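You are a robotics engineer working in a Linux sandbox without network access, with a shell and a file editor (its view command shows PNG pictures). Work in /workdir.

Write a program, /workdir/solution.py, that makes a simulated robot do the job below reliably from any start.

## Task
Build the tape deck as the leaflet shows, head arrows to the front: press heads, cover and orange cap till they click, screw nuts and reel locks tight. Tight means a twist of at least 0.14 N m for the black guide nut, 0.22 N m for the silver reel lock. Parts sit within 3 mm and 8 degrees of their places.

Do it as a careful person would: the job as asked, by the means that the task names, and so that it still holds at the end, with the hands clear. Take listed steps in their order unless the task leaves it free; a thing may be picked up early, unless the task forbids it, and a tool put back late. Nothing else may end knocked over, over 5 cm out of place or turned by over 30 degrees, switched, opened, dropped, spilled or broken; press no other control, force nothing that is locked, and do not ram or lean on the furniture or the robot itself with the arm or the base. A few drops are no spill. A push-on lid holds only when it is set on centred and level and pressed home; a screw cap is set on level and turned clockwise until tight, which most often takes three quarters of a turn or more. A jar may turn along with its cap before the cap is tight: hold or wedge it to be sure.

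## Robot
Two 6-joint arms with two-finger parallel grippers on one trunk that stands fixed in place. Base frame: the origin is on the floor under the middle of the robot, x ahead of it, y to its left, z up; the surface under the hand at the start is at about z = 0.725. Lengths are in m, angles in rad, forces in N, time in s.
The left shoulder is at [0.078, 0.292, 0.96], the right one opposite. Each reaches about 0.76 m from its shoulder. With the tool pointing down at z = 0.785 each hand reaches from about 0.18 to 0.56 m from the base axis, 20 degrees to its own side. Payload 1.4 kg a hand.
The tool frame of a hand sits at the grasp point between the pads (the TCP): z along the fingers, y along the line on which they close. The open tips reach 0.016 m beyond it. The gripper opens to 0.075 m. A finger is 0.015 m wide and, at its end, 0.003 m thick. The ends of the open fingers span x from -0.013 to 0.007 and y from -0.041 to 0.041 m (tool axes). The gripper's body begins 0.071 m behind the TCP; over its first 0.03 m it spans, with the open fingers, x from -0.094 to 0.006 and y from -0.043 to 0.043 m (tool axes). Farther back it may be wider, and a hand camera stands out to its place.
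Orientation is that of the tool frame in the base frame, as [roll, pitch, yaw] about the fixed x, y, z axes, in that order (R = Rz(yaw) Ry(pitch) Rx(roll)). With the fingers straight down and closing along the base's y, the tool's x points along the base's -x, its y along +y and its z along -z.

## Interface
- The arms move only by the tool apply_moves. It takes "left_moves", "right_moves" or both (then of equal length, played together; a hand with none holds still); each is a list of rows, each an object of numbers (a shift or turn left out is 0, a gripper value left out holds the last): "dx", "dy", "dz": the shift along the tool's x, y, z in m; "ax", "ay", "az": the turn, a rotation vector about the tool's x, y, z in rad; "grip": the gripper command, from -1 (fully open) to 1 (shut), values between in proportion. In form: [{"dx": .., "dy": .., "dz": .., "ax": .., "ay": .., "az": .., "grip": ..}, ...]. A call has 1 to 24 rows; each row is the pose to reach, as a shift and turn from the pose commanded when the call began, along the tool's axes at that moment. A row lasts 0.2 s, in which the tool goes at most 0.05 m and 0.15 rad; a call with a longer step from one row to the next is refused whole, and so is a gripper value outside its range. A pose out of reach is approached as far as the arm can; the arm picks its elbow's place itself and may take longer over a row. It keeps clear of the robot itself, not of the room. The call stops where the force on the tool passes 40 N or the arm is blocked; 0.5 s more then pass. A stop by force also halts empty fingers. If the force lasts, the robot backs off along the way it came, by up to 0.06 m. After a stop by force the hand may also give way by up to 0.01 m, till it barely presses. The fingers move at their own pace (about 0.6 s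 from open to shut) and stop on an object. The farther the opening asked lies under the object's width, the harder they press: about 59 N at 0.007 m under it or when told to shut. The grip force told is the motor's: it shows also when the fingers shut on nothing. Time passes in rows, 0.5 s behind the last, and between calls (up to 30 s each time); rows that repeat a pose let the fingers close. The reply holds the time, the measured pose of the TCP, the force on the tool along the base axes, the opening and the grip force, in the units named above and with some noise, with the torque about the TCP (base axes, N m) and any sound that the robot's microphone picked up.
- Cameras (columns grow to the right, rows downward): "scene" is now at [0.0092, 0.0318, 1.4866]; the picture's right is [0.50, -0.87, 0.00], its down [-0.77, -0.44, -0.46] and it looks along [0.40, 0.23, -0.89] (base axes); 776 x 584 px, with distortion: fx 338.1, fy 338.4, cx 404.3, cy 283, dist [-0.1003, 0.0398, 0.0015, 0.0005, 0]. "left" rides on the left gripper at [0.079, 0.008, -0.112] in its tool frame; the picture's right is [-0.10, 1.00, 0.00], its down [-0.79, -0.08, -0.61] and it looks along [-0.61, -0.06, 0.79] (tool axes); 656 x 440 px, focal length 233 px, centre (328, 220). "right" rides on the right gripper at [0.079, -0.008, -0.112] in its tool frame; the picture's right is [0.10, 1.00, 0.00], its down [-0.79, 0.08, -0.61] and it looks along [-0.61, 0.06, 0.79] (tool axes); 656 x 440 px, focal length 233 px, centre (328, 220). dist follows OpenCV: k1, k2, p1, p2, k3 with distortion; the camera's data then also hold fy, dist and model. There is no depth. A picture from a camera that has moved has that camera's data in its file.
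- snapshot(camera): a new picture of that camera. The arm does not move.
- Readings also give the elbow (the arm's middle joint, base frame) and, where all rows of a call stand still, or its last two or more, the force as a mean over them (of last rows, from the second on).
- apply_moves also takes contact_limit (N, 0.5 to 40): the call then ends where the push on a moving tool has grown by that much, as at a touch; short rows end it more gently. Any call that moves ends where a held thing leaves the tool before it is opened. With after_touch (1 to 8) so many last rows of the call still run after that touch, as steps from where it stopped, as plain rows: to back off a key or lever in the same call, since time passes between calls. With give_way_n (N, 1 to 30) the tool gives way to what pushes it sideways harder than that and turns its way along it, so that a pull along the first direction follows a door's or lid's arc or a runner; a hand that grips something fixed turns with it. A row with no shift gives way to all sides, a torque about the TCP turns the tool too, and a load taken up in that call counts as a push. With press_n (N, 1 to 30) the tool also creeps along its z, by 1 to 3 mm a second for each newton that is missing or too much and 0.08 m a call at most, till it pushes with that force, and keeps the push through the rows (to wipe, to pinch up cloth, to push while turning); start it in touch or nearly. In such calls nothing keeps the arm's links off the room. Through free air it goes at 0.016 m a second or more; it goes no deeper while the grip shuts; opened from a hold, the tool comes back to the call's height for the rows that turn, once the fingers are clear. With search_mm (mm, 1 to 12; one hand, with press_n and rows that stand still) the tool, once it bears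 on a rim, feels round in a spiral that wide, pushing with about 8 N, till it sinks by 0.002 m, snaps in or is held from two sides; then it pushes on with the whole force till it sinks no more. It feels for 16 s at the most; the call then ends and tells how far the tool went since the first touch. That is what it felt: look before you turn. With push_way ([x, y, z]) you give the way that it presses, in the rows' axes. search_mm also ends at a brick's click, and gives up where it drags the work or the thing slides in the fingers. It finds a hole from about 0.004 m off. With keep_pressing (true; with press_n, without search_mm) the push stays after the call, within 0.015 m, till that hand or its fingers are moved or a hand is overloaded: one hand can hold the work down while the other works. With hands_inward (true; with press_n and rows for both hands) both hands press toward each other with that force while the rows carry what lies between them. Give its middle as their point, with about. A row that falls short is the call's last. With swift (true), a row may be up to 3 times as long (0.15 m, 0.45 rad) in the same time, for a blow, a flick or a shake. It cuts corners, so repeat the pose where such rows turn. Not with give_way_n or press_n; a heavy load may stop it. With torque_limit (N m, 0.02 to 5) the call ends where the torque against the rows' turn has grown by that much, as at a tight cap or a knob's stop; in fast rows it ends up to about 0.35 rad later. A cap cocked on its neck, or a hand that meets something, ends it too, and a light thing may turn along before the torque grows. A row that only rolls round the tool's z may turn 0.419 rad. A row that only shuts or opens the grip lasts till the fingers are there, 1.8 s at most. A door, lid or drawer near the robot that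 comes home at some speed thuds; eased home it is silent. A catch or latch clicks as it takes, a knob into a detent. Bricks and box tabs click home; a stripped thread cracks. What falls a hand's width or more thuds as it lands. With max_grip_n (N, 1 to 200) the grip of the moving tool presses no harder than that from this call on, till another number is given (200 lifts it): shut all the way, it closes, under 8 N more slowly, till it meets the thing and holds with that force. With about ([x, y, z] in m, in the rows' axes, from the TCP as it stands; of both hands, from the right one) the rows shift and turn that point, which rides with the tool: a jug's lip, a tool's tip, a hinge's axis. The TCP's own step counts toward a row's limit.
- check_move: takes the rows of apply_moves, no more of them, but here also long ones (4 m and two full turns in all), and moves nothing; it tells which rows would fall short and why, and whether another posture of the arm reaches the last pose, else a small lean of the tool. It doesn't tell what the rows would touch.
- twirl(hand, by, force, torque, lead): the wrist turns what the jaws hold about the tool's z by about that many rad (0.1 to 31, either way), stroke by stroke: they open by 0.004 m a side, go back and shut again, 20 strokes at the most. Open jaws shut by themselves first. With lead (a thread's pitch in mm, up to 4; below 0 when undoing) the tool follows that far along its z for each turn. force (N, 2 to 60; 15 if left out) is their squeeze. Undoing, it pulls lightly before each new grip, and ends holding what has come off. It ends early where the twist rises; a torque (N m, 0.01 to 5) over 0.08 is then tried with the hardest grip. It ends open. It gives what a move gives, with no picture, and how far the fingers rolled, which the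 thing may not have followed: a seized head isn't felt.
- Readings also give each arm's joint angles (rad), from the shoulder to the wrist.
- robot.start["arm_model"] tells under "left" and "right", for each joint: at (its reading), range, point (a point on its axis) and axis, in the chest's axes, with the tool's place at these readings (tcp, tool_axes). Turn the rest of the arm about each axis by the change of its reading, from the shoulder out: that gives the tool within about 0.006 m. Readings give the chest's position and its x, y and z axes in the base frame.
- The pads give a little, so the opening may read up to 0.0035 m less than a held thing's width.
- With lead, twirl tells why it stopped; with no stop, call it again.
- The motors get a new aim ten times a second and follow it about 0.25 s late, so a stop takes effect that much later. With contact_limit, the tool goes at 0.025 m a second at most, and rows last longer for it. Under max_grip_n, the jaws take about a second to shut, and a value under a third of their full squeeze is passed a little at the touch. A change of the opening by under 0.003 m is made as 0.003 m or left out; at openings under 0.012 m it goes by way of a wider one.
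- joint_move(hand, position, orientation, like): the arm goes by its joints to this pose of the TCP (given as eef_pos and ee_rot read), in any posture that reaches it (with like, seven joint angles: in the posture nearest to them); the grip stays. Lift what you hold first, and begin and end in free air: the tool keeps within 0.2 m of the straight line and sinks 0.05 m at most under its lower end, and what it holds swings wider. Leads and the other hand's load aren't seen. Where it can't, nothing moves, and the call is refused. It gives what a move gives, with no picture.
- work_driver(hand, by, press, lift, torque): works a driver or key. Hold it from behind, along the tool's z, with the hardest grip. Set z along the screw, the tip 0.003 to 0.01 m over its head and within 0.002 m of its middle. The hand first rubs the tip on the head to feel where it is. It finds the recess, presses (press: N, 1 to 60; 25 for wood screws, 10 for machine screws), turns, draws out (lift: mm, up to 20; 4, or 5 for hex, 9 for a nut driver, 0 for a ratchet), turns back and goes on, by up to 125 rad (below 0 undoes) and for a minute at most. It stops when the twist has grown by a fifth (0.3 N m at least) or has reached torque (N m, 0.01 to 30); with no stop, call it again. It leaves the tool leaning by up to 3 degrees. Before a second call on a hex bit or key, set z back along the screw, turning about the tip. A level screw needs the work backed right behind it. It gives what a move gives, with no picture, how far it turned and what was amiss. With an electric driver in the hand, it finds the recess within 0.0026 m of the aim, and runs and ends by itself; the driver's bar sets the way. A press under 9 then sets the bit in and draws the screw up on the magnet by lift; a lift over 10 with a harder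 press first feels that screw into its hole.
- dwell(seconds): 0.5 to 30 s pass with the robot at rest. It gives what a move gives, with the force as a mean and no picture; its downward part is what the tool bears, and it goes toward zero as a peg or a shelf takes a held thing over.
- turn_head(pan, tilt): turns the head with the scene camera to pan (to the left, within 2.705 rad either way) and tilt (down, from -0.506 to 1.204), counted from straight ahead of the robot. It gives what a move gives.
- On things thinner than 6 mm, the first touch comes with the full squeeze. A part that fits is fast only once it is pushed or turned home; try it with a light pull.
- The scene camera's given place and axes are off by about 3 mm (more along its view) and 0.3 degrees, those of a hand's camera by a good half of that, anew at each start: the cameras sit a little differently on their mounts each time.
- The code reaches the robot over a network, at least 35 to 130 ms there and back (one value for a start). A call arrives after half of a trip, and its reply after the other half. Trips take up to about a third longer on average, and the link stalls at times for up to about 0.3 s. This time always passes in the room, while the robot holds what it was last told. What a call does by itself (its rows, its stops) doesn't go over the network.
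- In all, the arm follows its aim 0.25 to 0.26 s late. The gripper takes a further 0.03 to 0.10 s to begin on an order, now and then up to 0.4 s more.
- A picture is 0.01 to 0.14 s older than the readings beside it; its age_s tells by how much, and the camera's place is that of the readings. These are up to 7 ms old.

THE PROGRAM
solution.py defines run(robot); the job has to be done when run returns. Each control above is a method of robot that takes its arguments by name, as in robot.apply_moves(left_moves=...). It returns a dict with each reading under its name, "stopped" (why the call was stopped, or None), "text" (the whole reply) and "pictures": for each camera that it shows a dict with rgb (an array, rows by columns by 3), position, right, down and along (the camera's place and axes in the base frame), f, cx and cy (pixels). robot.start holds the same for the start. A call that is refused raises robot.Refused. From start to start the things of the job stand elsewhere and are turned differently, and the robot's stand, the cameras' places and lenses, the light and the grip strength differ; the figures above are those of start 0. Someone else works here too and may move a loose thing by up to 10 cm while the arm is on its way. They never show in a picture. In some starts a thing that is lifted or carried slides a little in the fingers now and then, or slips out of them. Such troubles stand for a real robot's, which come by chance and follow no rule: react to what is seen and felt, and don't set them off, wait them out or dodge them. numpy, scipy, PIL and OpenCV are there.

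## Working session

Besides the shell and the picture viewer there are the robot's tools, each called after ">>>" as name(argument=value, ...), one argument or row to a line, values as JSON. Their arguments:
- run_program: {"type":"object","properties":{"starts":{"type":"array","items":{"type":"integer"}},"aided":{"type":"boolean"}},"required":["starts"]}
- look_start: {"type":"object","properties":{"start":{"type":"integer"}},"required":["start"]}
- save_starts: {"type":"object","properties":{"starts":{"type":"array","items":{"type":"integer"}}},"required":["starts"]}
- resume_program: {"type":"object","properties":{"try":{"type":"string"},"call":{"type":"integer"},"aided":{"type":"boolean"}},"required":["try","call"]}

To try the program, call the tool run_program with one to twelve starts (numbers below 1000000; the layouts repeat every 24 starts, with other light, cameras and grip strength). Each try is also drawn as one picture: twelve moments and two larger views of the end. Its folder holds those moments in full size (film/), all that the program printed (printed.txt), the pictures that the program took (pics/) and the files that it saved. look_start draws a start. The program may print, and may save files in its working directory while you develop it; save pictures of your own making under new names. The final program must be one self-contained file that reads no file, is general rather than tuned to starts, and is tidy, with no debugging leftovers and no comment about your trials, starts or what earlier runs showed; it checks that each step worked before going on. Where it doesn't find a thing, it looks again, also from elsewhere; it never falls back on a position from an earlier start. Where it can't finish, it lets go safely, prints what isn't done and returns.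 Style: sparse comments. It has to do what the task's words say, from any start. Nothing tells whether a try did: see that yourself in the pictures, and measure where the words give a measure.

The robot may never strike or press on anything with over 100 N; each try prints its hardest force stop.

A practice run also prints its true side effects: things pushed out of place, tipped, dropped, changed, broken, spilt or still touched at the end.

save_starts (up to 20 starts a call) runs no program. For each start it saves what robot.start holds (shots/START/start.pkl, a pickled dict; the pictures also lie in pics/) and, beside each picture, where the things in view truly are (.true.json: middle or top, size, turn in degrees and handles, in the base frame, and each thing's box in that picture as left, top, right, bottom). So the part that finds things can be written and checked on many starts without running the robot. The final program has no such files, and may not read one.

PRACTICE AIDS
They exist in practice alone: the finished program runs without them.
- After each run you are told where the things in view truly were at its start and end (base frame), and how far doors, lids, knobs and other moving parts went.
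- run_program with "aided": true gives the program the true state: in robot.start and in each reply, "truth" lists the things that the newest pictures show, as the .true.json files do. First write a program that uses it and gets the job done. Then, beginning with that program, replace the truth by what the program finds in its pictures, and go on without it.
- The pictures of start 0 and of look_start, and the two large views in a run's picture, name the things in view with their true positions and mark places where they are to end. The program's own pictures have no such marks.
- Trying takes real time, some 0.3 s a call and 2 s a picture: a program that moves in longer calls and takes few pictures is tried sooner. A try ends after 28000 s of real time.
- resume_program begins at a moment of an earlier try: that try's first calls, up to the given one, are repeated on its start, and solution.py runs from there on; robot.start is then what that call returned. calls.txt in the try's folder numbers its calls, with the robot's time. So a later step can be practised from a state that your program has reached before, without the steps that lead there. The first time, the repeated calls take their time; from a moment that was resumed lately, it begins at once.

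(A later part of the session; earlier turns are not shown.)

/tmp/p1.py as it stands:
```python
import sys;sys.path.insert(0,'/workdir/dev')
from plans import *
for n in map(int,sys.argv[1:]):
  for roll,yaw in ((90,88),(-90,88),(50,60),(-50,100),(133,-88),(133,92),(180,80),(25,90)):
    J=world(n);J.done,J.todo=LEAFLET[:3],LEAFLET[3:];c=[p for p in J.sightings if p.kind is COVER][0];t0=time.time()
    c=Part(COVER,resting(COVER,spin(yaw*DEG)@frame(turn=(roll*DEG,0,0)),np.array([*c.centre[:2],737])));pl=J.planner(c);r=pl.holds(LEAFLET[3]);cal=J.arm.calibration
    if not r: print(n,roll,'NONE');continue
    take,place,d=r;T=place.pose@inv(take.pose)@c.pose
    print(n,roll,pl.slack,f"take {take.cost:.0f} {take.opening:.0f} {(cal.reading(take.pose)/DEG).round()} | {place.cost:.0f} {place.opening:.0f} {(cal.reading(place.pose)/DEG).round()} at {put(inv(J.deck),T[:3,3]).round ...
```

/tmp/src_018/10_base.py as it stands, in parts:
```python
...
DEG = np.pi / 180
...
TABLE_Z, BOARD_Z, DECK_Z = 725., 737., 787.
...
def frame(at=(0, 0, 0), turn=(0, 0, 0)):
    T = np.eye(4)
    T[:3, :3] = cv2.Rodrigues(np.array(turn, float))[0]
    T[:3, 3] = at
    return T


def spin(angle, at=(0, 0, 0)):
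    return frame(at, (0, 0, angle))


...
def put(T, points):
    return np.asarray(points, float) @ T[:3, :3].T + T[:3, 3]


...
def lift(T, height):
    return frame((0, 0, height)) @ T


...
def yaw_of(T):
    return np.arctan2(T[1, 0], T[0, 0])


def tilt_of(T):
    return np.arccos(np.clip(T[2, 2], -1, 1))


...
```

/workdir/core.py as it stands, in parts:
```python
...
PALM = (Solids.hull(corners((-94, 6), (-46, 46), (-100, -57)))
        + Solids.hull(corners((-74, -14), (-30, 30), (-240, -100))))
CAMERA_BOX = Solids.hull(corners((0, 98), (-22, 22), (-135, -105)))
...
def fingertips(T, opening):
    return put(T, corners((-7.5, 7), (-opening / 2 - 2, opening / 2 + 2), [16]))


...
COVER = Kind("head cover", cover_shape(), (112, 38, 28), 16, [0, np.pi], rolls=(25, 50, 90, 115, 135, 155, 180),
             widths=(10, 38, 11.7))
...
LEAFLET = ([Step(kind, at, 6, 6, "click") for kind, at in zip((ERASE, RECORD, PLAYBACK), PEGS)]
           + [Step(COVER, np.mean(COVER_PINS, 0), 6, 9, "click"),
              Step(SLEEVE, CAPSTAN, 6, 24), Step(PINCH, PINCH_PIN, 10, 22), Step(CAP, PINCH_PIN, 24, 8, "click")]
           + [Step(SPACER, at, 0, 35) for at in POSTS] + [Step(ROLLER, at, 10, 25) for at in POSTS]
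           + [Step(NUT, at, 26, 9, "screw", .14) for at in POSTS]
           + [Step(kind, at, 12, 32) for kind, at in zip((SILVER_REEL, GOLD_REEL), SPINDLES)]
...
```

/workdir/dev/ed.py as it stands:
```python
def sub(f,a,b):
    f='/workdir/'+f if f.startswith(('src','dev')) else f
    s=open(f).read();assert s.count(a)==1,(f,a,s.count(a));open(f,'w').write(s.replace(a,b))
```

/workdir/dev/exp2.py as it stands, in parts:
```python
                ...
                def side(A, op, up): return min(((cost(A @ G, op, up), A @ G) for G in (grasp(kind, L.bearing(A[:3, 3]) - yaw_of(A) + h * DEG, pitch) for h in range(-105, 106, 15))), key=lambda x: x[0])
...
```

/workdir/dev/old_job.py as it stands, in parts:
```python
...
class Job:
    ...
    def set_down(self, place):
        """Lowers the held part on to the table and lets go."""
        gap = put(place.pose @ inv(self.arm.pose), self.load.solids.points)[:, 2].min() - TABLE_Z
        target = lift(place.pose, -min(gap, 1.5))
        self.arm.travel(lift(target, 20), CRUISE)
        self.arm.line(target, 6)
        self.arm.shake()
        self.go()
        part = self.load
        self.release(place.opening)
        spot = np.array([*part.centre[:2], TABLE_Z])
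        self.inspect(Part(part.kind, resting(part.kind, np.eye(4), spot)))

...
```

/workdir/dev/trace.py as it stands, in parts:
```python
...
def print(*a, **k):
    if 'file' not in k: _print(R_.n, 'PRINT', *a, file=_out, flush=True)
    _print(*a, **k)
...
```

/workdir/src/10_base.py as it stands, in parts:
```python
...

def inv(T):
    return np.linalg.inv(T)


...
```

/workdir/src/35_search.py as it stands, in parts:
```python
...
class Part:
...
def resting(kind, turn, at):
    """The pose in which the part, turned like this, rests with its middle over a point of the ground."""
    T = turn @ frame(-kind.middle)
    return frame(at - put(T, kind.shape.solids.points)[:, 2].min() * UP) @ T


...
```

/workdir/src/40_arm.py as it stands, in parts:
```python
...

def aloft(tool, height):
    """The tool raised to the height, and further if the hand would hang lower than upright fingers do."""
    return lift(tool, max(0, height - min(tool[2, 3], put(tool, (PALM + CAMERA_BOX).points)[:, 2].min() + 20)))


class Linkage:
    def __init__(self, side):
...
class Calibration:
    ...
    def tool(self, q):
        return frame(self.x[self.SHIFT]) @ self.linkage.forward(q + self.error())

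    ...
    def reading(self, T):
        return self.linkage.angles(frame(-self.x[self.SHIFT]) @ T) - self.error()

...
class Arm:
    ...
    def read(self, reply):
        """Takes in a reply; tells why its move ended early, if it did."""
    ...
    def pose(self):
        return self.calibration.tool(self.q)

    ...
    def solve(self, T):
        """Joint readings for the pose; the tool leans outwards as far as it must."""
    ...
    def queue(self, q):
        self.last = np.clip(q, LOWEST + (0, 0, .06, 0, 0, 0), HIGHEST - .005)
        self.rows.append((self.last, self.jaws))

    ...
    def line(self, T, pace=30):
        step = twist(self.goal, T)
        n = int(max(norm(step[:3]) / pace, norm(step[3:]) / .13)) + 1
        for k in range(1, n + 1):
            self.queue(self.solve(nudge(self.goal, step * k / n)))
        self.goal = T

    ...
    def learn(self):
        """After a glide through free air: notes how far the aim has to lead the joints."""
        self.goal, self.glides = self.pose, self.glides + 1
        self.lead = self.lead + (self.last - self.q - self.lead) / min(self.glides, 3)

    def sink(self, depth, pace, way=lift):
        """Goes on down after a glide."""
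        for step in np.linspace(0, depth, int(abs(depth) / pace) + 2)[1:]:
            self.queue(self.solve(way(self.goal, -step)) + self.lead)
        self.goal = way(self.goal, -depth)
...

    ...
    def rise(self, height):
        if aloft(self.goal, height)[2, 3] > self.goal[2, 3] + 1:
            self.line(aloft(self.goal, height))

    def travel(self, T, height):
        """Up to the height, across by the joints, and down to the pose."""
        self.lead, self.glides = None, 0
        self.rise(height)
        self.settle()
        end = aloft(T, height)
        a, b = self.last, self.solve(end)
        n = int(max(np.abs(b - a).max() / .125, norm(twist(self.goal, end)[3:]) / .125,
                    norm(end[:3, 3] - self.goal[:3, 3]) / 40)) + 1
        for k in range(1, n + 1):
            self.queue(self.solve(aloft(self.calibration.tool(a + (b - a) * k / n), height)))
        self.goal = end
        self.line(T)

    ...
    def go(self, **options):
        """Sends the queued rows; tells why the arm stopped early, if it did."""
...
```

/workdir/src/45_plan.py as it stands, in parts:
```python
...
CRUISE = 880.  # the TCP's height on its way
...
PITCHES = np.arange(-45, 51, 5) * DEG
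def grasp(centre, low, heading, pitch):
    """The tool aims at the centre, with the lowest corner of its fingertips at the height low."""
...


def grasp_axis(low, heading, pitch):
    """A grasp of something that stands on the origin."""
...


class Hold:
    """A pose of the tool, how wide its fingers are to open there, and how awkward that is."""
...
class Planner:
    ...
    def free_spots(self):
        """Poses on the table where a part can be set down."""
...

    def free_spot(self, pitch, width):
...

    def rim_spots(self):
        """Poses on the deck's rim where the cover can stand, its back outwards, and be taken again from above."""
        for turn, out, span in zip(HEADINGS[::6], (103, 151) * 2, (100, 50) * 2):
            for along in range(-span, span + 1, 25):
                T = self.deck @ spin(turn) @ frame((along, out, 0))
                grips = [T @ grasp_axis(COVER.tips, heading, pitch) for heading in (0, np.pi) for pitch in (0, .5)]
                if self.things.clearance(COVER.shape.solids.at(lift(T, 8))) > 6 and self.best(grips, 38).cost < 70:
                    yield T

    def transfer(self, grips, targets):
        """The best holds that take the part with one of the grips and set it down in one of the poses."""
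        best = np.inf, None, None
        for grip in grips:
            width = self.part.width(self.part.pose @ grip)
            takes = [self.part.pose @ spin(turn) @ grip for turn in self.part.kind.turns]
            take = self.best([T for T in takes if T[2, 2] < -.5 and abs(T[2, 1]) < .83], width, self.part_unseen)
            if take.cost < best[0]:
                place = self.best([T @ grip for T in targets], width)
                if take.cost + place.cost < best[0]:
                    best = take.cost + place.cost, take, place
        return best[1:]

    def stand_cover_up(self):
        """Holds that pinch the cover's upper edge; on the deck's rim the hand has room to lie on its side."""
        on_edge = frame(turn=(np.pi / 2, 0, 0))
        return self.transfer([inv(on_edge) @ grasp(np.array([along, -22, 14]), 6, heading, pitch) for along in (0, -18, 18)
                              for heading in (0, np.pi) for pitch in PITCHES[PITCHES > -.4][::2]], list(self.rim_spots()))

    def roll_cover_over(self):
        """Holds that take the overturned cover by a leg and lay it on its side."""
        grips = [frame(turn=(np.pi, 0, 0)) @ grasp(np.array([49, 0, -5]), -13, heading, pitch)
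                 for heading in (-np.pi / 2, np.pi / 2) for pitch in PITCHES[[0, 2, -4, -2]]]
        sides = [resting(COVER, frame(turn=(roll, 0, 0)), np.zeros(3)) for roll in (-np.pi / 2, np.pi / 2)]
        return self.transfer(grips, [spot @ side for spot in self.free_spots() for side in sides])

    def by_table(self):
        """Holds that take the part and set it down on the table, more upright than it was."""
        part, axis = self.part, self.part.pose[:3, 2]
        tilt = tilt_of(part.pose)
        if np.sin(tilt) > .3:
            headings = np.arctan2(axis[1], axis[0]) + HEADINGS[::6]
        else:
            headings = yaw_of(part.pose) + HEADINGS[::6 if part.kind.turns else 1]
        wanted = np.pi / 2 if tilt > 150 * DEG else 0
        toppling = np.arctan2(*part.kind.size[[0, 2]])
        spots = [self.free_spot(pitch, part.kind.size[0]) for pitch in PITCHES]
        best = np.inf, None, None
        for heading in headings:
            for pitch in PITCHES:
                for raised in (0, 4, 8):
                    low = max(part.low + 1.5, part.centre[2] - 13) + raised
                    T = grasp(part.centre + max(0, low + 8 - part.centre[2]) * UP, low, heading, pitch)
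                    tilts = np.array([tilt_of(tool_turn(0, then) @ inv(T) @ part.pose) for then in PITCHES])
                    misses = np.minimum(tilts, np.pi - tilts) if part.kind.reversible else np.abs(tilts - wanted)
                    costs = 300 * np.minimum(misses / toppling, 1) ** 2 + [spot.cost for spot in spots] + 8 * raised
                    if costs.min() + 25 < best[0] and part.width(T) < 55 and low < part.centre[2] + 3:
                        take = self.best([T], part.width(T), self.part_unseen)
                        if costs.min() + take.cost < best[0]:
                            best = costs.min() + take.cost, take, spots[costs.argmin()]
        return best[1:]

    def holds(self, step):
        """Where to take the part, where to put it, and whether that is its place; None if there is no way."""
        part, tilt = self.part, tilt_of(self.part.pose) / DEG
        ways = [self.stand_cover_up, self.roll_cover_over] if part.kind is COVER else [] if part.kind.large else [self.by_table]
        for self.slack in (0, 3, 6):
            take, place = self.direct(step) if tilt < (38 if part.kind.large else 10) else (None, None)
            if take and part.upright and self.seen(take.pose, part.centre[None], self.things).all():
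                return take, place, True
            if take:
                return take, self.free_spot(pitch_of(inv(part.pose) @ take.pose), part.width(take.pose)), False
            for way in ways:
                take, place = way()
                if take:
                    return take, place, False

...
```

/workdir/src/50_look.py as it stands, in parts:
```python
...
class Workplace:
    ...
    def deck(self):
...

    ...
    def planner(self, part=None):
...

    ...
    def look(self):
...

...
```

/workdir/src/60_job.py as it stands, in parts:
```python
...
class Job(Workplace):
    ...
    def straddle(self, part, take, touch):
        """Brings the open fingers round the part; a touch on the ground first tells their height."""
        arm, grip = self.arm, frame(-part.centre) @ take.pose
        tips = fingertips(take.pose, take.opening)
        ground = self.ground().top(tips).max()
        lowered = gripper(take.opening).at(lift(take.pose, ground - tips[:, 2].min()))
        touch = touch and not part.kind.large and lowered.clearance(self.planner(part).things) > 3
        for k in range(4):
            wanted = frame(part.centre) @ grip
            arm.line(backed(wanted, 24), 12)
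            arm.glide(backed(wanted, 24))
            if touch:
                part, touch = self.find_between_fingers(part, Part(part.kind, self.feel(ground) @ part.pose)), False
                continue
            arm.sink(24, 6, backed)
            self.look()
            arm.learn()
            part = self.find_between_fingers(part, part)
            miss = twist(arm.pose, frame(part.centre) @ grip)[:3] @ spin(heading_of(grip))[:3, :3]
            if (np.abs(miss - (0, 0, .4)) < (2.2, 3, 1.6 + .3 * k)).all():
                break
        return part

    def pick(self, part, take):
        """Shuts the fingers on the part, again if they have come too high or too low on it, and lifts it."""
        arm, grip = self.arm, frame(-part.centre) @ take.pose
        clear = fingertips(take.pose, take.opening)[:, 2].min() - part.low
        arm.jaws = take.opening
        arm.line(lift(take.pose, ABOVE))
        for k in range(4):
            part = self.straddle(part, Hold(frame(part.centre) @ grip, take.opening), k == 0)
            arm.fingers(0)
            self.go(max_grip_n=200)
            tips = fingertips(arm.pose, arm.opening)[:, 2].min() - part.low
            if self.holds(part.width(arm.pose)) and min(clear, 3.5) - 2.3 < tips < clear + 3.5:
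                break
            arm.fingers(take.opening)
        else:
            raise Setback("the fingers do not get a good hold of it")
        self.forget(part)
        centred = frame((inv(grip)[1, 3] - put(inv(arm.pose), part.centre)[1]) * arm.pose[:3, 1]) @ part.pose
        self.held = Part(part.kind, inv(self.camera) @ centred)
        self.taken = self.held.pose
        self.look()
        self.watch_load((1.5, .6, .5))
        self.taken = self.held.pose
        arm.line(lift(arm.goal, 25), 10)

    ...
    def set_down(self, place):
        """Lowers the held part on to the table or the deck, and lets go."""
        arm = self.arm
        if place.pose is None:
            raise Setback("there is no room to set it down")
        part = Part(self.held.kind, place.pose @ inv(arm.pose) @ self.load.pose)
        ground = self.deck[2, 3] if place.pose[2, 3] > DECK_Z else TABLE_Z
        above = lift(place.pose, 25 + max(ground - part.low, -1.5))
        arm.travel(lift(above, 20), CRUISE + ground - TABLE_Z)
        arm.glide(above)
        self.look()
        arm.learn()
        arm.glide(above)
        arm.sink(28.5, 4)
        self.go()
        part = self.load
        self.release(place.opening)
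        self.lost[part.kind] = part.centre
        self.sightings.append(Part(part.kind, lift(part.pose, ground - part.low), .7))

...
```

```bash
cd /workdir && python - <<'E'
import sys,re;sys.path.insert(0,'dev')
from ed import sub
S='src/35_search.py';K='src/50_look.py';A='src/40_arm.py';P='src/45_plan.py';J='src/60_job.py'
sub(A,'''def aloft(tool, height):
    """The tool raised to the height, and further if the hand would hang lower than upright fingers do."""
    return lift(tool, max(0, height - min(tool[2, 3], put(tool, (PALM + CAMERA_BOX).points)[:, 2].min() + 20)))


''','')
sub(A,"        end = aloft(T, height)\n","        end = lift(T, max(0, height - T[2, 3]))\n")
sub(A,'''            self.queue(self.solve(aloft(self.calibration.tool(a + (b - a) * k / n), height)))
''','''            A = self.calibration.tool(a + (b - a) * k / n)
            self.queue(self.solve(lift(A, max(0, height - A[2, 3]))))
''')
sub(A,'''        if aloft(self.goal, height)[2, 3] > self.goal[2, 3] + 1:
            self.line(aloft(self.goal, height))
''','''        if self.goal[2, 3] < height - 1:
            self.line(lift(self.goal, height - self.goal[2, 3]))
''')
s=open(P).read();a=s.index("    def rim_spots");b=s.index("    def by_table")
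s=s[:a]+'''    def transfer(self, grips, targets):
        """The best holds that take the cover with one of the grips and set it down in one of the poses."""
        best = np.inf, None, None
        for grip in grips:
            width = self.part.width(self.part.pose @ grip)
            takes = [self.part.pose @ spin(turn) @ grip for turn in COVER.turns]
            take = self.best([T for T in takes if T[2, 2] < -.5 and abs(T[2, 1]) < .87], width, self.part_unseen)
            if take.cost < best[0]:
                place = self.best([T @ grip for T in targets], width)
                if take.cost + place.cost < best[0]:
                    best = take.cost + place.cost, take, place
        return best[1:]

    def wedge(self, cover, blindness=None):
        """The usual hold on a cover that leans on its legs; the lower finger slides along the ground to get under it."""
        hold = self.best([lift(cover @ grasp_axis(COVER.tips, heading, 0), 12) for heading in (0, np.pi)], 38, blindness)
        return hold if hold.pose is None else Hold(lift(hold.pose, -12), 54, hold.cost)

    def stand_cover_up(self):
        take = self.wedge(self.part.pose, self.part_unseen)
        if take.pose is None or tilt_of(self.part.pose) > 62 * DEG:
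            return None, None
        return take, self.free_spot(0, 38)

    def lean_cover(self):
        """Holds that pinch the cover's upper edge and lean it on its legs."""
        grips = [inv(rolled(90)) @ grasp(np.array([along, -22, 14]), 6, heading, pitch)
                 for along in (0, -18, 18) for heading in (0, np.pi) for pitch in PITCHES[PITCHES > -.4][::2]]
        targets = [spot @ resting(COVER, rolled(47), np.zeros(3)) for spot in self.free_spots()]
        return self.transfer(grips, sorted(targets, key=lambda T: self.wedge(T).cost)[:len(targets) // 4])

    def roll_cover_over(self):
        """Holds that take the overturned cover by a leg and lay it on its side."""
        grips = [rolled(180) @ grasp(np.array([49, 0, -5]), -13, heading, pitch)
                 for heading in (-np.pi / 2, np.pi / 2) for pitch in PITCHES[[0, 2, -4, -2]]]
        targets = [spot @ resting(COVER, rolled(roll), np.zeros(3)) for spot in self.free_spots() for roll in (-90, 90)]
        return self.transfer(grips, targets) if tilt_of(self.part.pose) > 110 * DEG else (None, None)

'''+s[b:]
open(P,'w').write(s)
sub(P,'''        ways = [self.stand_cover_up, self.roll_cover_over] if part.kind is COVER else [] if part.kind.large else [self.by_table]
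''','''        ways = [] if part.kind.large else [self.by_table]
        if part.kind is COVER:
            ways = [self.stand_cover_up, self.lean_cover, self.roll_cover_over]
''')
sub('src/10_base.py',"def inv(T):",'''def rolled(degrees):
    return frame(turn=(degrees * DEG, 0, 0))


def inv(T):''')
sub(J,'''        """Lowers the held part on to the table or the deck, and lets go."""''','''        """Lowers the held part on to the table and lets go."""''')
sub(J,'''        ground = self.deck[2, 3] if place.pose[2, 3] > DECK_Z else TABLE_Z
        above = lift(place.pose, 25 + max(ground - part.low, -1.5))
        arm.travel(lift(above, 20), CRUISE + ground - TABLE_Z)
''','''        above = lift(place.pose, 25 + max(TABLE_Z - part.low, -1.5))
        arm.travel(lift(above, 20), CRUISE + 20)
''')
sub(J,"lift(part.pose, ground - part.low), .7)","lift(part.pose, TABLE_Z - part.low), .7)")
sub(J,'''            arm.sink(24, 6, backed)
            self.look()
            arm.learn()
''','''            arm.sink(24, 6, backed)
            self.look()
            if tips[:, 2].min() < part.low - 3 and part.kind.large:
                break
            arm.learn()
''')
sub(J,"        clear = fingertips(take.pose, take.opening)[:, 2].min() - part.low\n","        clear = max(fingertips(take.pose, take.opening)[:, 2].min() - part.low, 0)\n")
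E
sed -i 's/(50,60),(-50,100)/(50,60),(-50,100),(50,90)/; s/put(inv(J.deck),T\[:3,3\]).round()/T[:3,3].round()/' /tmp/p1.py
cat >> /tmp/p1.py <<'E'
    for k in range(3):
        if tilt_of(T)<.1 or roll not in (90,180): break
        c=Part(COVER,resting(COVER,spin(yaw_of(T))@rolled(np.sign(T[2,1])*(50 if tilt_of(T)<1.2 else 90)),np.array([*put(T,COVER.middle)[:2],725])));J.sightings=[p for p in J.sightings if p.kind is not COVER];pl=J.planner(c);take,place,d=pl.holds(LEAFLET[3]);T=place.pose@inv(take.pose)@c.pose
        print('     ',pl.slack,f"take {take.cost:.0f} {take.opening:.0f} {(cal.reading(take.pose)/DEG).round()} | {place.cost:.0f} {(cal.reading(place.pose)/DEG).round()} tilt {tilt_of(T)/DEG:.0f}")
E
./build.sh; python /tmp/p1.py 2 23 > /tmp/1 & python /tmp/p1.py 11 ; wait; cat /tmp/1 | sed 's/  */ /g;s/\. / /g'
```

```text
11 90 0 take 32 30 [-28.  66. -42. -33. -18. -62.] | 34 30 [-38.  48.  13. -28.  34.  70.] at [275. 191. 729.] tilt 47 1s
      0 take 31 30 [-33.  49.  12. -25.  17.  68.] | 33 [-33.  52.   9. -21.  18.  70.] tilt 47
      0 take 31 30 [-33.  49.  12. -25.  17.  68.] | 33 [-33.  52.   9. -21.  18.  70.] tilt 47
      0 take 31 30 [-33.  49.  12. -25.  17.  68.] | 33 [-33.  52.   9. -21.  18.  70.] tilt 47
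11 -90 0 take 26 30 [-29.  62. -35. -32.  -9. -63.] | 39 30 [-26.  53.   5. -15.  -7. -93.] at [279. 195. 729.] tilt 47 1s
11 50 3 take 108 24 [-45.  49.  13. -97.  29. -77.] | 31 30 [-44.  55.   7. -26.  33.  33.] at [265. 191. 729.] tilt 47 1s
11 -50 0 take 105 54 [-45.  54.   6. -95.  39. -48.] | 27 56 [-28.  30.  39. -69.  -0. -32.] at [300. 200. 711.] tilt 0 0s
11 50 3 take 100 30 [ -37.   43.   21. -108.    5.  -63.] | 34 30 [-38.  48.  13. -28.  34.  70.] at [275. 191. 729.] tilt 47 1s
11 133 0 take 29 30 [-41.  47.  15. -96.  28. -55.] | 35 30 [-31.  53.   7. -17.  -1. -89.] at [279. 195. 729.] tilt 47 1s
11 133 0 take 19 28 [-24.  56. -23. -44.   5.  25.] | 45 28 [ 59.  29.  53. -83. -55. -89.] at [258. 407. 744.] tilt 90 0s
11 180 3 take 91 28 [ -27.   41.   22. -106.   12.   12.] | 32 28 [ 63.  60.   6. -24. -19.  20.] at [270. 464. 744.] tilt 90 1s
      3 take 29 30 [ 31.  22.  43. -66.  -0. -31.] | 35 [-31.  53.   7. -17.  -1. -89.] tilt 47
      0 take 32 30 [-31.  50.  11. -21.  -1. -89.] | 35 [-31.  53.   7. -17.  -1. -89.] tilt 47
      0 take 32 30 [-31.  50.  11. -21.  -1. -89.] | 35 [-31.  53.   7. -17.  -1. -89.] tilt 47
11 25 NONE
2 90 0 take 72 24 [-21 62 -27 -42 -19 110.] | 31 30 [ 21 41 37 -58 -43 -7.] at [265 259 729.] tilt 47 2s
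 0 take 45 54 [ -39 53 18 -23 16 -104.] | 24 [-39 30 38 -68 -0 -21.] tilt 0
2 -90 0 take 39 30 [-34 70 -51 -31 -17 -57.] | 41 30 [ -5 27 62 -120 -37 24.] at [300 160 729.] tilt 47 1s
2 50 3 take 107 24 [-49 55 0 -88 31 -73.] | 29 30 [-21 41 37 -58 43 7.] at [265 341 729.] tilt 47 2s
2 -50 0 take 112 54 [-49 61 -8 -84 41 -43.] | 24 56 [-39 30 38 -68 -0 -21.] at [270 150 711.] tilt 0 0s
2 50 3 take 99 30 [ -42 48 11 -102 9 -59.] | 36 30 [ -6 27 60 -108 42 -10.] at [300 390 729.] tilt 47 1s
2 133 0 take 32 30 [-46 52 3 -87 30 -51.] | 31 30 [ -6 31 48 -85 -43 8.] at [300 160 729.] tilt 47 1s
2 133 0 take 23 28 [-29 63 -36 -38 6 30.] | 40 28 [ -5 30 51 -87 -55 -82.] at [270 164 744.] tilt 90 1s
2 180 3 take 92 28 [ -33 44 14 -101 16 16.] | 28 28 [ 34 54 22 -34 -18 19.] at [277 312 744.] tilt 90 2s
 0 take 21 30 [-10 32 36 -49 7 -19.] | 32 [ 11 46 27 -39 -34 -30.] tilt 47
 0 take 53 54 [-37 50 20 -35 38 50.] | 24 [-39 30 38 -68 -0 -21.] tilt 0
2 25 NONE
23 90 NONE
23 -90 0 take 38 30 [-22 69 -45 -41 -37 -65.] | 35 30 [ 66 47 17 -44 -53 -60.] at [300 510 729.] tilt 47 1s
23 50 3 take 104 30 [-36 53 1 -94 4 -85.] | 26 30 [ 19 45 18 -53 42 15.] at [305 491 729.] tilt 47 2s
23 -50 0 take 108 54 [-45 67 -22 -80 39 -48.] | 22 56 [ 32 34 31 -65 -0 -2.] at [300 450 711.] tilt 0 0s
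23 50 3 take 99 30 [-38 54 -2 -96 6 -62.] | 27 30 [ 16 35 39 -89 45 -1.] at [305 491 729.] tilt 47 2s
23 133 0 take 30 30 [-43 57 -8 -90 20 -57.] | 29 30 [ 58 49 9 -45 -42 -29.] at [295 509 729.] tilt 47 1s
23 133 NONE
23 180 3 take 91 28 [-29 51 0 -95 14 14.] | 30 28 [ 31 56 15 -30 -20 21.] at [307 312 744.] tilt 90 2s
 0 take 20 30 [ -6 22 43 -66 -0 -24.] | 30 [ 57 54 2 -33 -38 -34.] tilt 47
 0 take 32 54 [ 16 51 14 -49 48 21.] | 22 [ 32 34 31 -65 -0 -2.] tilt 0
23 25 NONE
```

```bash
cd /workdir && ls src dev && wc -l src/*.py && cat src/10_base.py src/20_models.py
```

```text
dev:
crops.py
dyn.py
e3.py
e4.py
e5.py
e6.py
ed.py
exp1.py
exp2.py
fake.py
fallen.py
full.py
lg.py
o.sh
off.py
old.py
old_job.py
plans.py
probe.py
raw.py
rec.py
resurvey.py
rs.sh
scanall.py
show.py
sm.py
smoke.py
trace.py

src:
10_base.py
20_models.py
30_vision.py
35_search.py
40_arm.py
45_plan.py
50_look.py
60_job.py
  137 src/10_base.py
  300 src/20_models.py
  181 src/30_vision.py
  170 src/35_search.py
  331 src/40_arm.py
  220 src/45_plan.py
  264 src/50_look.py
  375 src/60_job.py
 1978 total
"""Builds the tape deck. Lengths are in mm, angles in rad, poses are 4x4 matrices in the base frame."""
import copy
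from functools import cached_property

import cv2
import numpy as np
from scipy.ndimage import gaussian_filter1d
from scipy.spatial import ConvexHull
from scipy.spatial.transform import Rotation

DEG = np.pi / 180
UP = np.array([0., 0., 1.])
TABLE_Z, BOARD_Z, DECK_Z = 725., 737., 787.


class Setback(Exception):
    """Something went wrong that another attempt may get past."""


# ---------------------------------------------------------------- geometry

def frame(at=(0, 0, 0), turn=(0, 0, 0)):
    T = np.eye(4)
    T[:3, :3] = cv2.Rodrigues(np.array(turn, float))[0]
    T[:3, 3] = at
    return T


def spin(angle, at=(0, 0, 0)):
    return frame(at, (0, 0, angle))


def rolled(degrees):
    return frame(turn=(degrees * DEG, 0, 0))


def inv(T):
    return np.linalg.inv(T)


def put(T, points):
    return np.asarray(points, float) @ T[:3, :3].T + T[:3, 3]


def twist(A, B):
    """Shift and turn from pose A to pose B, in the axes they are given in."""
    return np.r_[B[:3, 3] - A[:3, 3], Rotation.from_matrix(B[:3, :3] @ A[:3, :3].T).as_rotvec()]


def nudge(T, step):
    moved = frame(T[:3, 3] + step[:3], step[3:])
    moved[:3, :3] = moved[:3, :3] @ T[:3, :3]
    return moved


def lift(T, height):
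    return frame((0, 0, height)) @ T


def swing(T, centre, turn):
    return frame(centre, turn) @ frame(-np.asarray(centre)) @ T


def norm(v):
    return np.linalg.norm(v, axis=-1)


def wrap(angle):
    return (angle + np.pi) % (2 * np.pi) - np.pi


def yaw_of(T):
    return np.arctan2(T[1, 0], T[0, 0])


def tilt_of(T):
    return np.arccos(np.clip(T[2, 2], -1, 1))


def circle(n):
    a = (np.arange(n) + .5) * 2 * np.pi / n
    return np.c_[np.cos(a), np.sin(a), np.zeros(n)]


def corners(xs, ys, zs):
    return np.array([(x, y, z) for x in xs for y in ys for z in zs], float)


class Solids:
    """Convex pieces, as bounding planes and as points on their edges."""
    FACES = 20

    def __init__(self, planes=None, points=None):
        self.planes = np.zeros((0, self.FACES, 4)) if planes is None else planes
        self.points = np.zeros((0, 3)) if points is None else points

    @classmethod
    def hull(cls, points):
        points = np.asarray(points, float)
        planes = np.unique(ConvexHull(points).equations.round(4), axis=0)
        on = np.abs(points @ planes[:, :3].T + planes[:, 3]) < .05
        outline = [points]
        for i, j in zip(*np.nonzero(np.triu(on.astype(int) @ on.T >= 2, 1))):
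            outline.append(np.linspace(points[i], points[j], int(norm(points[i] - points[j]) / 14) + 2)[1:-1])
        return cls(np.resize(planes, (1, cls.FACES, 4)), np.vstack(outline))

    def __add__(self, other):
        return Solids(np.concatenate([self.planes, other.planes]), np.vstack([self.points, other.points]))

    def at(self, T):
        return Solids(self.planes @ inv(T), put(T, self.points))

    def distance(self, points):
        if not len(self.planes) or not len(points):
            return np.inf
        return (self.planes[..., :3] @ points.T + self.planes[..., 3:]).max(1).min()

    def clearance(self, other):
        return min(self.distance(other.points), other.distance(self.points))

    def top(self, points):
        """The height of the highest piece over or under each point."""
        heights = np.zeros(len(points))
        for planes in self.planes:
            rise = planes[:, 2] + 1e-9
            cut = -(points[:, :2] @ planes[:, :2].T + planes[:, 3]) / rise
            high, low = cut[:, rise > 0].min(1), cut[:, rise < 0].max(1)
            heights = np.where(high > low, np.maximum(heights, high), heights)
        return heights

    def hides(self, eye, points, margin):
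        start = (self.planes[..., :3] @ eye + self.planes[..., 3] - margin)[..., None]
        slope = self.planes[..., :3] @ (points - eye).T + 1e-9
        cut = -start / slope
        enter = np.where(slope < 0, cut, 0).max(1)
        return (enter < np.minimum(np.where(slope > 0, cut, 1).min(1), 1)).any(0)



# ---------------------------------------------------------------- shapes

# How the colour changes across an edge, from its outer to its inner side.
ANY = np.zeros(3)
BRIGHT = np.array([.3, .5, .2])
DARK = -BRIGHT
WARM = np.array([1., 0., -1.])
RED = np.array([1., -1., 0.])

# Hues as log(red / green) and log(green / blue), in light under which the deck's top has the colour SLATE.
HUES = {"grey": (.05, .06), "slate": (-.04, -.03), "board": (-.28, .22), "wood": (.19, .35), "green": (-.6, .52),
        "red": (1.05, .14), "brass": (.25, .68), "orange": (.6, .62), "brown": (.4, .3), "pink": (.55, .1),
        "teal": (-.7, -.05)}
MIRRORS = {"grey": 1, "steel": 1, "brass": 1, "ground": -1}  # metal shows its own hue only where it mirrors the sky
SLATE = np.array([87., 91., 94.])


class Shape:
    """Solids, with the edges (point, tangent, outward, tint, spread) and painted faces that a camera finds."""

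    def __init__(self):
        self.solids = Solids()
        self.edges = np.zeros((0, 13))
        self.faces = {}
        self.drums = []
        self.words = []

    @staticmethod
    def rows(points, tangent, out, tint, spread):
        n = len(points)
        return np.column_stack([points] + [np.broadcast_to(v, (n, 3)) for v in (tangent, out, tint)]
                               + [np.full(n, spread)])

    @classmethod
    def stretch(cls, a, b, out, tint, spread, n):
        a, b = np.array(a, float), np.array(b, float)
        return cls.rows(a + (np.arange(n)[:, None] + .5) / n * (b - a), (b - a) / norm(b - a), out, tint, spread)

    def line(self, a, b, out, tint, n, spread=1.):
        self.edges = np.vstack([self.edges, self.stretch(a, b, out, tint, spread, n)])

    def outline(self, points, z, tint, step, spread=1.):
        """A closed polygon, counter-clockwise."""
        points = np.c_[points, np.full(len(points), z)]
        for a, b in zip(points, np.roll(points, -1, 0)):
            along = (b - a) / norm(b - a)
            self.line(a + along, b - along, np.cross(along, UP), tint, max(1, round(norm(b - a) / step)), spread)

    def ring(self, r, z, tint, at=(0, 0), n=32, spread=1.):
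        out = circle(n)
        self.edges = np.vstack([self.edges, self.rows(r * out + (*at, z), np.cross(UP, out), out, tint, spread)])

    def face(self, paint, points, normal=UP):
        rows = np.c_[points, np.broadcast_to(normal, np.shape(points))]
        self.faces[paint] = np.vstack([self.faces.get(paint, np.zeros((0, 6))), rows])

    def drum(self, r, low, high, sides=None, at=(0, 0)):
        self.solids += Solids.hull(np.vstack([r * circle(16) + (*at, z) for z in (low, high)]))
        if sides is not None:
            self.drums.append((np.array([*at, 0.]), r, low, high, sides))

    def block(self, xs, ys, zs):
        self.solids += Solids.hull(corners(xs, ys, zs))

    def seen_from(self, eye):
        edges = [self.edges]
        for centre, r, low, high, tint in self.drums:
            d = (eye - centre)[:2]
            if norm(d) > max(1.2 * r, .25 * abs(eye[2] - high)):
                for side in (1, -1):
                    a = np.arctan2(d[1], d[0]) + side * np.arccos(r / norm(d))
                    out = np.array([np.cos(a), np.sin(a), 0])
                    foot = centre + r * out
                    edges.append(self.stretch(foot + (low + 1.5) * UP, foot + (high - 1.5) * UP, out, tint, 1.3,
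                                              max(2, round((high - low) / 3.5))))
        return np.vstack(edges)


def rectangle(x0, x1, y0, y1):
    return [(x0, y0), (x1, y0), (x1, y1), (x0, y1)]


# Places on the deck: x to the right and y to the back as seen from its front, z up from its top.
PEGS = [(-60, -70), (-30, -70), (0, -70)]
COVER_PINS = [(-79, -70), (19, -70)]
CAPSTAN, PINCH_PIN = (56, -58), (64, -86)
POSTS = [(-130, -72), (130, -72)]
SPINDLES = [(-83, 45), (83, 45)]
PAINT = .7


def deck_shape():
    s = Shape()
    s.block((-173, 173), (-124, 118.4), (BOARD_Z - DECK_Z, PAINT))
    s.face("slate", np.vstack([corners(range(-156, 157, 12), (0, 111), [PAINT]),
                               corners((-158, 158), range(-104, 112, 12), [PAINT])]))
    s.face("orange", corners(range(-160, 161, 10), [-113], [PAINT]))
    s.line((-160, -115.2, PAINT), (160, -115.2, PAINT), (0, -1, 0), WARM, 40)
    s.line((-160, -111, PAINT), (160, -111, PAINT), (0, 1, 0), WARM, 40)
    s.line((-160, 118.4, PAINT), (160, 118.4, PAINT), (0, 1, 0), ANY, 30, 1.5)
    for side in (1, -1):
        s.line((165 * side, -107, PAINT), (165 * side, 113, PAINT), (-side, 0, 0), WARM, 30, 1.5)
    for at in SPINDLES:
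        s.drum(29.8, 0, 11.7, at=at)
        s.face("black", 24 * circle(12) + (*at, 11.7))
        s.ring(29.8, PAINT, DARK, at, 36)
        s.ring(29.8, 11.7, DARK, at, 36)
        s.drum(3.8, 12, 44, ANY, at)
    for at in POSTS:
        s.drum(2.9, 0, 35, ANY, at)
    s.block((-85.6, 25.8), (-88.8, -51.2), (0, 6))
    s.outline(rectangle(-85.6, 25.8, -88.8, -51.2), 6, BRIGHT, 5, 1.5)
    for x, y in PEGS:
        s.block((x - 4.9, x + 4.9), (y - 5.9, y + 5.9), (6, 12.2))
        s.outline(rectangle(x - 4.9, x + 4.9, y - 5.9, y + 5.9), 12.2, ANY, 3.5)
    for at in COVER_PINS:
        s.drum(2.45, 6, 15, ANY, at)
    s.drum(9.7, 0, 6, at=CAPSTAN)
    s.ring(9.7, 5.9, WARM, CAPSTAN, 20)
    s.drum(2.9, 6, 30, ANY, CAPSTAN)
    s.block((57, 102), (-92, -78), (0, 7))
    s.drum(2.9, 7, 32, ANY, PINCH_PIN)
    # lettering: its centre of brightness and half size
    s.words = [(-96.25, -28.7, 18, 7), (99.6, -28.9, 21, 7), (-60, -97.9, 15, 6.5), (-30.75, -97.8, 11, 6.5),
               (-.7, -97.8, 13, 6.5), (1.4, 103.8, 21, 9)]
    return s


def board_shape():
    s = Shape()
    s.block((-150, 150), (-350, 350), (-40, 0))
    s.outline(rectangle(-148.5, 148.5, -348.5, 348.5), 0, -RED, 8)
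    return s


DECK, BOARD = deck_shape(), board_shape()
TABLE = Solids.hull(corners((100, 1200), (-1200, 1200), (TABLE_Z - 100, TABLE_Z)))
BODY = Solids.hull(corners((0, 170), (-470, 470), (600, 870))) + Solids.hull(corners((0, 125), (-470, 470), (870, 1100)))
STAND = Solids.hull([(x + 172 + z / 5, y, z) for x in (0, 100) for y in (-260, 260) for z in (-12, 300)])

FINGER = [(-7.5, 0, 16), (7, 0, 16), (-7.5, 3, 16), (7, 3, 16), (7, 0, -57), (7, 20, -57), (7, 20, -48),
          (-55, 0, -32), (-78, 0, -45), (-78, 0, -57), (-78, 20, -57), (-78, 20, -48)]
FINGERS = [Solids.hull(np.array(FINGER) * (1, side, 1)) for side in (1, -1)]
PALM = (Solids.hull(corners((-94, 6), (-46, 46), (-100, -57)))
        + Solids.hull(corners((-74, -14), (-30, 30), (-240, -100))))
CAMERA_BOX = Solids.hull(corners((0, 98), (-22, 22), (-135, -105)))


def gripper(opening):
    return FINGERS[0].at(frame((0, opening / 2, 0))) + FINGERS[1].at(frame((0, -opening / 2, 0))) + PALM


def fingertips(T, opening):
    return put(T, corners((-7.5, 7), (-opening / 2 - 2, opening / 2 + 2), [16]))


def head_shape(paint):
    s = Shape()
    plan = [(8.9, 10.7), (-8.9, 10.7), (-8.9, -8), (-5, -10.1), (0, -10.7), (5, -10.1), (8.9, -8)]
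    s.solids += Solids.hull([(x, y, z) for x, y in plan for z in (0, 20.8)])
    for z, way in ((0, -1), (20.8, 1)):
        s.outline(plan, z, ANY, 3, 1.5)
        s.face(paint, np.vstack([corners((-7, 7), (-6, 0, 5), [z]), corners((-6, 0, 6), [8.5], [z])]), way * UP)
        s.face(paint, corners([8.9 * way], (-5, 1, 8), (3, 10, 18)), (way, 0, 0))
        s.face(paint, corners((-6, 6), [10.3 * way], (3, 10, 18)), (0, way, 0))
    for x, y in plan[:3] + plan[-1:]:
        s.line((x, y, 2), (x, y, 19), (np.sign(x), np.sign(y), 0), ANY, 5, 1.5)
    s.outline([(4.3, 2.7), (-4.3, 2.7), (0, -7.3)], 21, BRIGHT, 1.6, .7)
    s.face("steel", [(-1.3, .7, 21), (1.3, .7, 21), (0, -.5, 21), (0, -2.5, 21)])
    s.outline(rectangle(-5.5, 5.5, -6.5, 6.5), 0, DARK, 2.5)
    return s


def cover_shape():
    s = Shape()
    s.block((-56, 56), (-19, 19), (26, 28))
    s.outline(rectangle(-56, 56, -19, 19), 28, ANY, 5, 1.8)
    s.outline(rectangle(-50, 50, -3, 3), 28, WARM, 4)
    s.face("grey", corners(range(-52, 53, 13), (-14, 14), [28]))
    s.face("grey", corners(range(-39, 40, 13), (-10, 10), [26]), -UP)
    s.face("orange", corners(range(-48, 49, 8), [0], [28]))
    for side in (-1, 1):
        s.line((50 * side, -2, 28), (50 * side, 2, 28), (side, 0, 0), WARM, 4)
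        s.block((-56, 56), (16.5 * side, 19 * side), (16.3, 26))
        s.line((-55, 19 * side, 16.3), (55, 19 * side, 16.3), (0, side, 0), ANY, 16, 1.8)
        s.face("grey", corners(range(-52, 53, 13), [19 * side], [22]), (0, side, 0))
        s.drum(5, 0, 26, ANY, (49 * side, 0))
        s.ring(5, 0, ANY, (49 * side, 0), 10, 1.5)
        s.face("grey", 5 * circle(8) + (49 * side, 0, 9), circle(8))
        for x in (-56, 56):
            s.line((x, 19 * side, 17), (x, 19 * side, 27), (np.sign(x), 0, 0), ANY, 4, 1.5)
    return s


def round_shape(r, height, paint, tint=ANY, bore=None):
    s = Shape()
    s.drum(r, 0, height, tint)
    s.face(paint, np.vstack([r * circle(12) + (0, 0, z * height) for z in (.25, .75)]), np.vstack([circle(12)] * 2))
    for z, way in ((0, -1), (height, 1)):
        s.ring(r, z, tint, spread=1 if z else 1.5)
        s.face(paint, (r * .75 if bore is None else max(r * .75, (r + bore) / 2)) * circle(12) + (0, 0, z), way * UP)
        if bore:
            s.ring(bore, z, DARK, n=16, spread=1.3)
    if not bore:
        s.face("plain", 3.8 * circle(8) + (0, 0, height))
        s.ring(3.5, 0, ANY, n=16)
    return s


def pinch_shape():
    s = round_shape(14, 14, "black", bore=3.4)
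    for z, way in ((0, -1), (14, 1)):
        s.ring(7, z, WARM, n=24)
        s.face("brass", 5.3 * circle(8) + (0, 0, z), way * UP)
    return s


def roller_shape():
    s = Shape()
    s.drum(10.8, 3.3, 12.7, ANY)
    for r, z in ((13, 1.6), (10.8, 8), (13, 14.4)):
        s.face("steel", r * circle(24) + (0, 0, z), circle(24))
    for inner, outer, way in ((3.3, 0, -1), (12.7, 16, 1)):
        s.drum(13, *sorted((inner, outer)))
        s.ring(13, outer, ANY)
        s.ring(13, inner, ANY, spread=1.5)
        s.ring(3.7, outer, ANY, n=16, spread=.8)
        for paint in ("steel", "ground"):
            s.face(paint, 9.5 * circle(12) + (0, 0, outer), way * UP)
    return s


def reel_shape(paint):
    s = Shape()
    s.drum(63.5, 0, 10)
    s.ring(63.5, 10, ANY, n=80, spread=1.5)
    s.face(paint, 58.5 * circle(24) + (0, 0, 10))
    s.drum(18, 10, 22, DARK)
    s.face("black", 13 * circle(12) + (0, 0, 22))
    s.ring(18, 10, DARK)
    s.ring(18, 22, DARK)
    s.ring(4.3, 22, DARK, n=16)
    return s


class Kind:
    """A sort of part. Its frame lies in the middle of its foot, with the deck's axes once it is in place."""

    def __init__(self, name, shape, size, tips, turns=None, reversible=False, rolls=None, widths=None):
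        self.name, self.shape, self.size = name, shape, np.array(size, float)
        self.widths = np.array(widths or size)  # what it measures along each axis where the fingers take it
        self.middle = self.size[2] / 2 * UP
        self.tips = tips  # how far above the foot the fingertips stay
        self.turns = turns  # the turns about its axis that leave it the same; all if None
        self.reversible = reversible
        self.radius = norm(shape.solids.points[:, :2]).max()
        yaws = np.arange(0, 360, 15) * DEG
        self.standing = [np.eye(4)] if turns is None else [spin(yaw) for yaw in yaws[:24 // len(turns)]]
        self.large = self.radius > 30
        tips = [(0, 90, 0), (0, -90, 0), (90, 0, 0), (-90, 0, 0), (0, 180, 0)][:5 if turns else 1]
        if self.large:
            tips, yaws = [(roll, 0, 0) for roll in rolls], np.arange(0, 360, 7.5 if turns else 30) * DEG
        self.fallen = [spin(yaw) @ frame(turn=np.array(tip) * DEG) for tip in tips for yaw in yaws]
        if not (self.large or turns or reversible):
            self.fallen.append(frame(turn=(0, np.pi, 0)))
        self.leaning = [spin(yaw) @ frame(turn=(0, 45 * DEG, 0)) for yaw in yaws if not (self.large or turns)]


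ERASE, RECORD, PLAYBACK = (Kind(f"{paint} {name} head", head_shape(paint), (18, 21.5, 21), 9, [0])
                           for paint, name in (("black", "erase"), ("red", "record"), ("green", "playback")))
COVER = Kind("head cover", cover_shape(), (112, 38, 28), 16, [0, np.pi], rolls=(25, 50, 90, 115, 135, 155, 180),
             widths=(10, 38, 11.7))
SLEEVE = Kind("capstan sleeve", round_shape(6.1, 22, "grey", bore=3.4), (12, 12, 22), 8, reversible=True)
PINCH = Kind("rubber pinch roller", pinch_shape(), (28, 28, 14), 3, reversible=True)
CAP = Kind("orange roller cap", round_shape(9.6, 10, "orange", WARM), (19, 19, 10), 3.5)
SPACER = Kind("brass spacer", round_shape(7, 10, "brass", bore=3.4), (14, 14, 10), 3.5, reversible=True)
ROLLER = Kind("guide roller", roller_shape(), (26, 26, 16), 1, reversible=True)
NUT = Kind("black guide nut", round_shape(12.4, 13, "black", DARK), (25, 25, 13), 4)
SILVER_REEL = Kind("full silver reel", reel_shape("steel"), (36, 36, 22), 11.5, rolls=(10, 22))
GOLD_REEL = Kind("empty gold reel", reel_shape("brass"), (36, 36, 22), 11.5, rolls=(10, 22))
LOCK = Kind("silver reel lock", round_shape(15.4, 14, "steel"), (31, 31, 14), 4)


class Step:
    """A part's place on the deck, the length of the pin that stands above it, and how the part is fixed."""

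    def __init__(self, kind, at, seat, pin, fixing=None, torque=0):
        self.kind, self.seat, self.pin, self.fixing, self.torque = kind, frame((*at, seat)), pin, fixing, torque


LEAFLET = ([Step(kind, at, 6, 6, "click") for kind, at in zip((ERASE, RECORD, PLAYBACK), PEGS)]
           + [Step(COVER, np.mean(COVER_PINS, 0), 6, 9, "click"),
              Step(SLEEVE, CAPSTAN, 6, 24), Step(PINCH, PINCH_PIN, 10, 22), Step(CAP, PINCH_PIN, 24, 8, "click")]
           + [Step(SPACER, at, 0, 35) for at in POSTS] + [Step(ROLLER, at, 10, 25) for at in POSTS]
           + [Step(NUT, at, 26, 9, "screw", .14) for at in POSTS]
           + [Step(kind, at, 12, 32) for kind, at in zip((SILVER_REEL, GOLD_REEL), SPINDLES)]
           + [Step(LOCK, at, 34, 10, "screw", .22) for at in SPINDLES])
KINDS = sorted({step.kind for step in LEAFLET}, key=lambda kind: (-kind.radius, kind.name))
```

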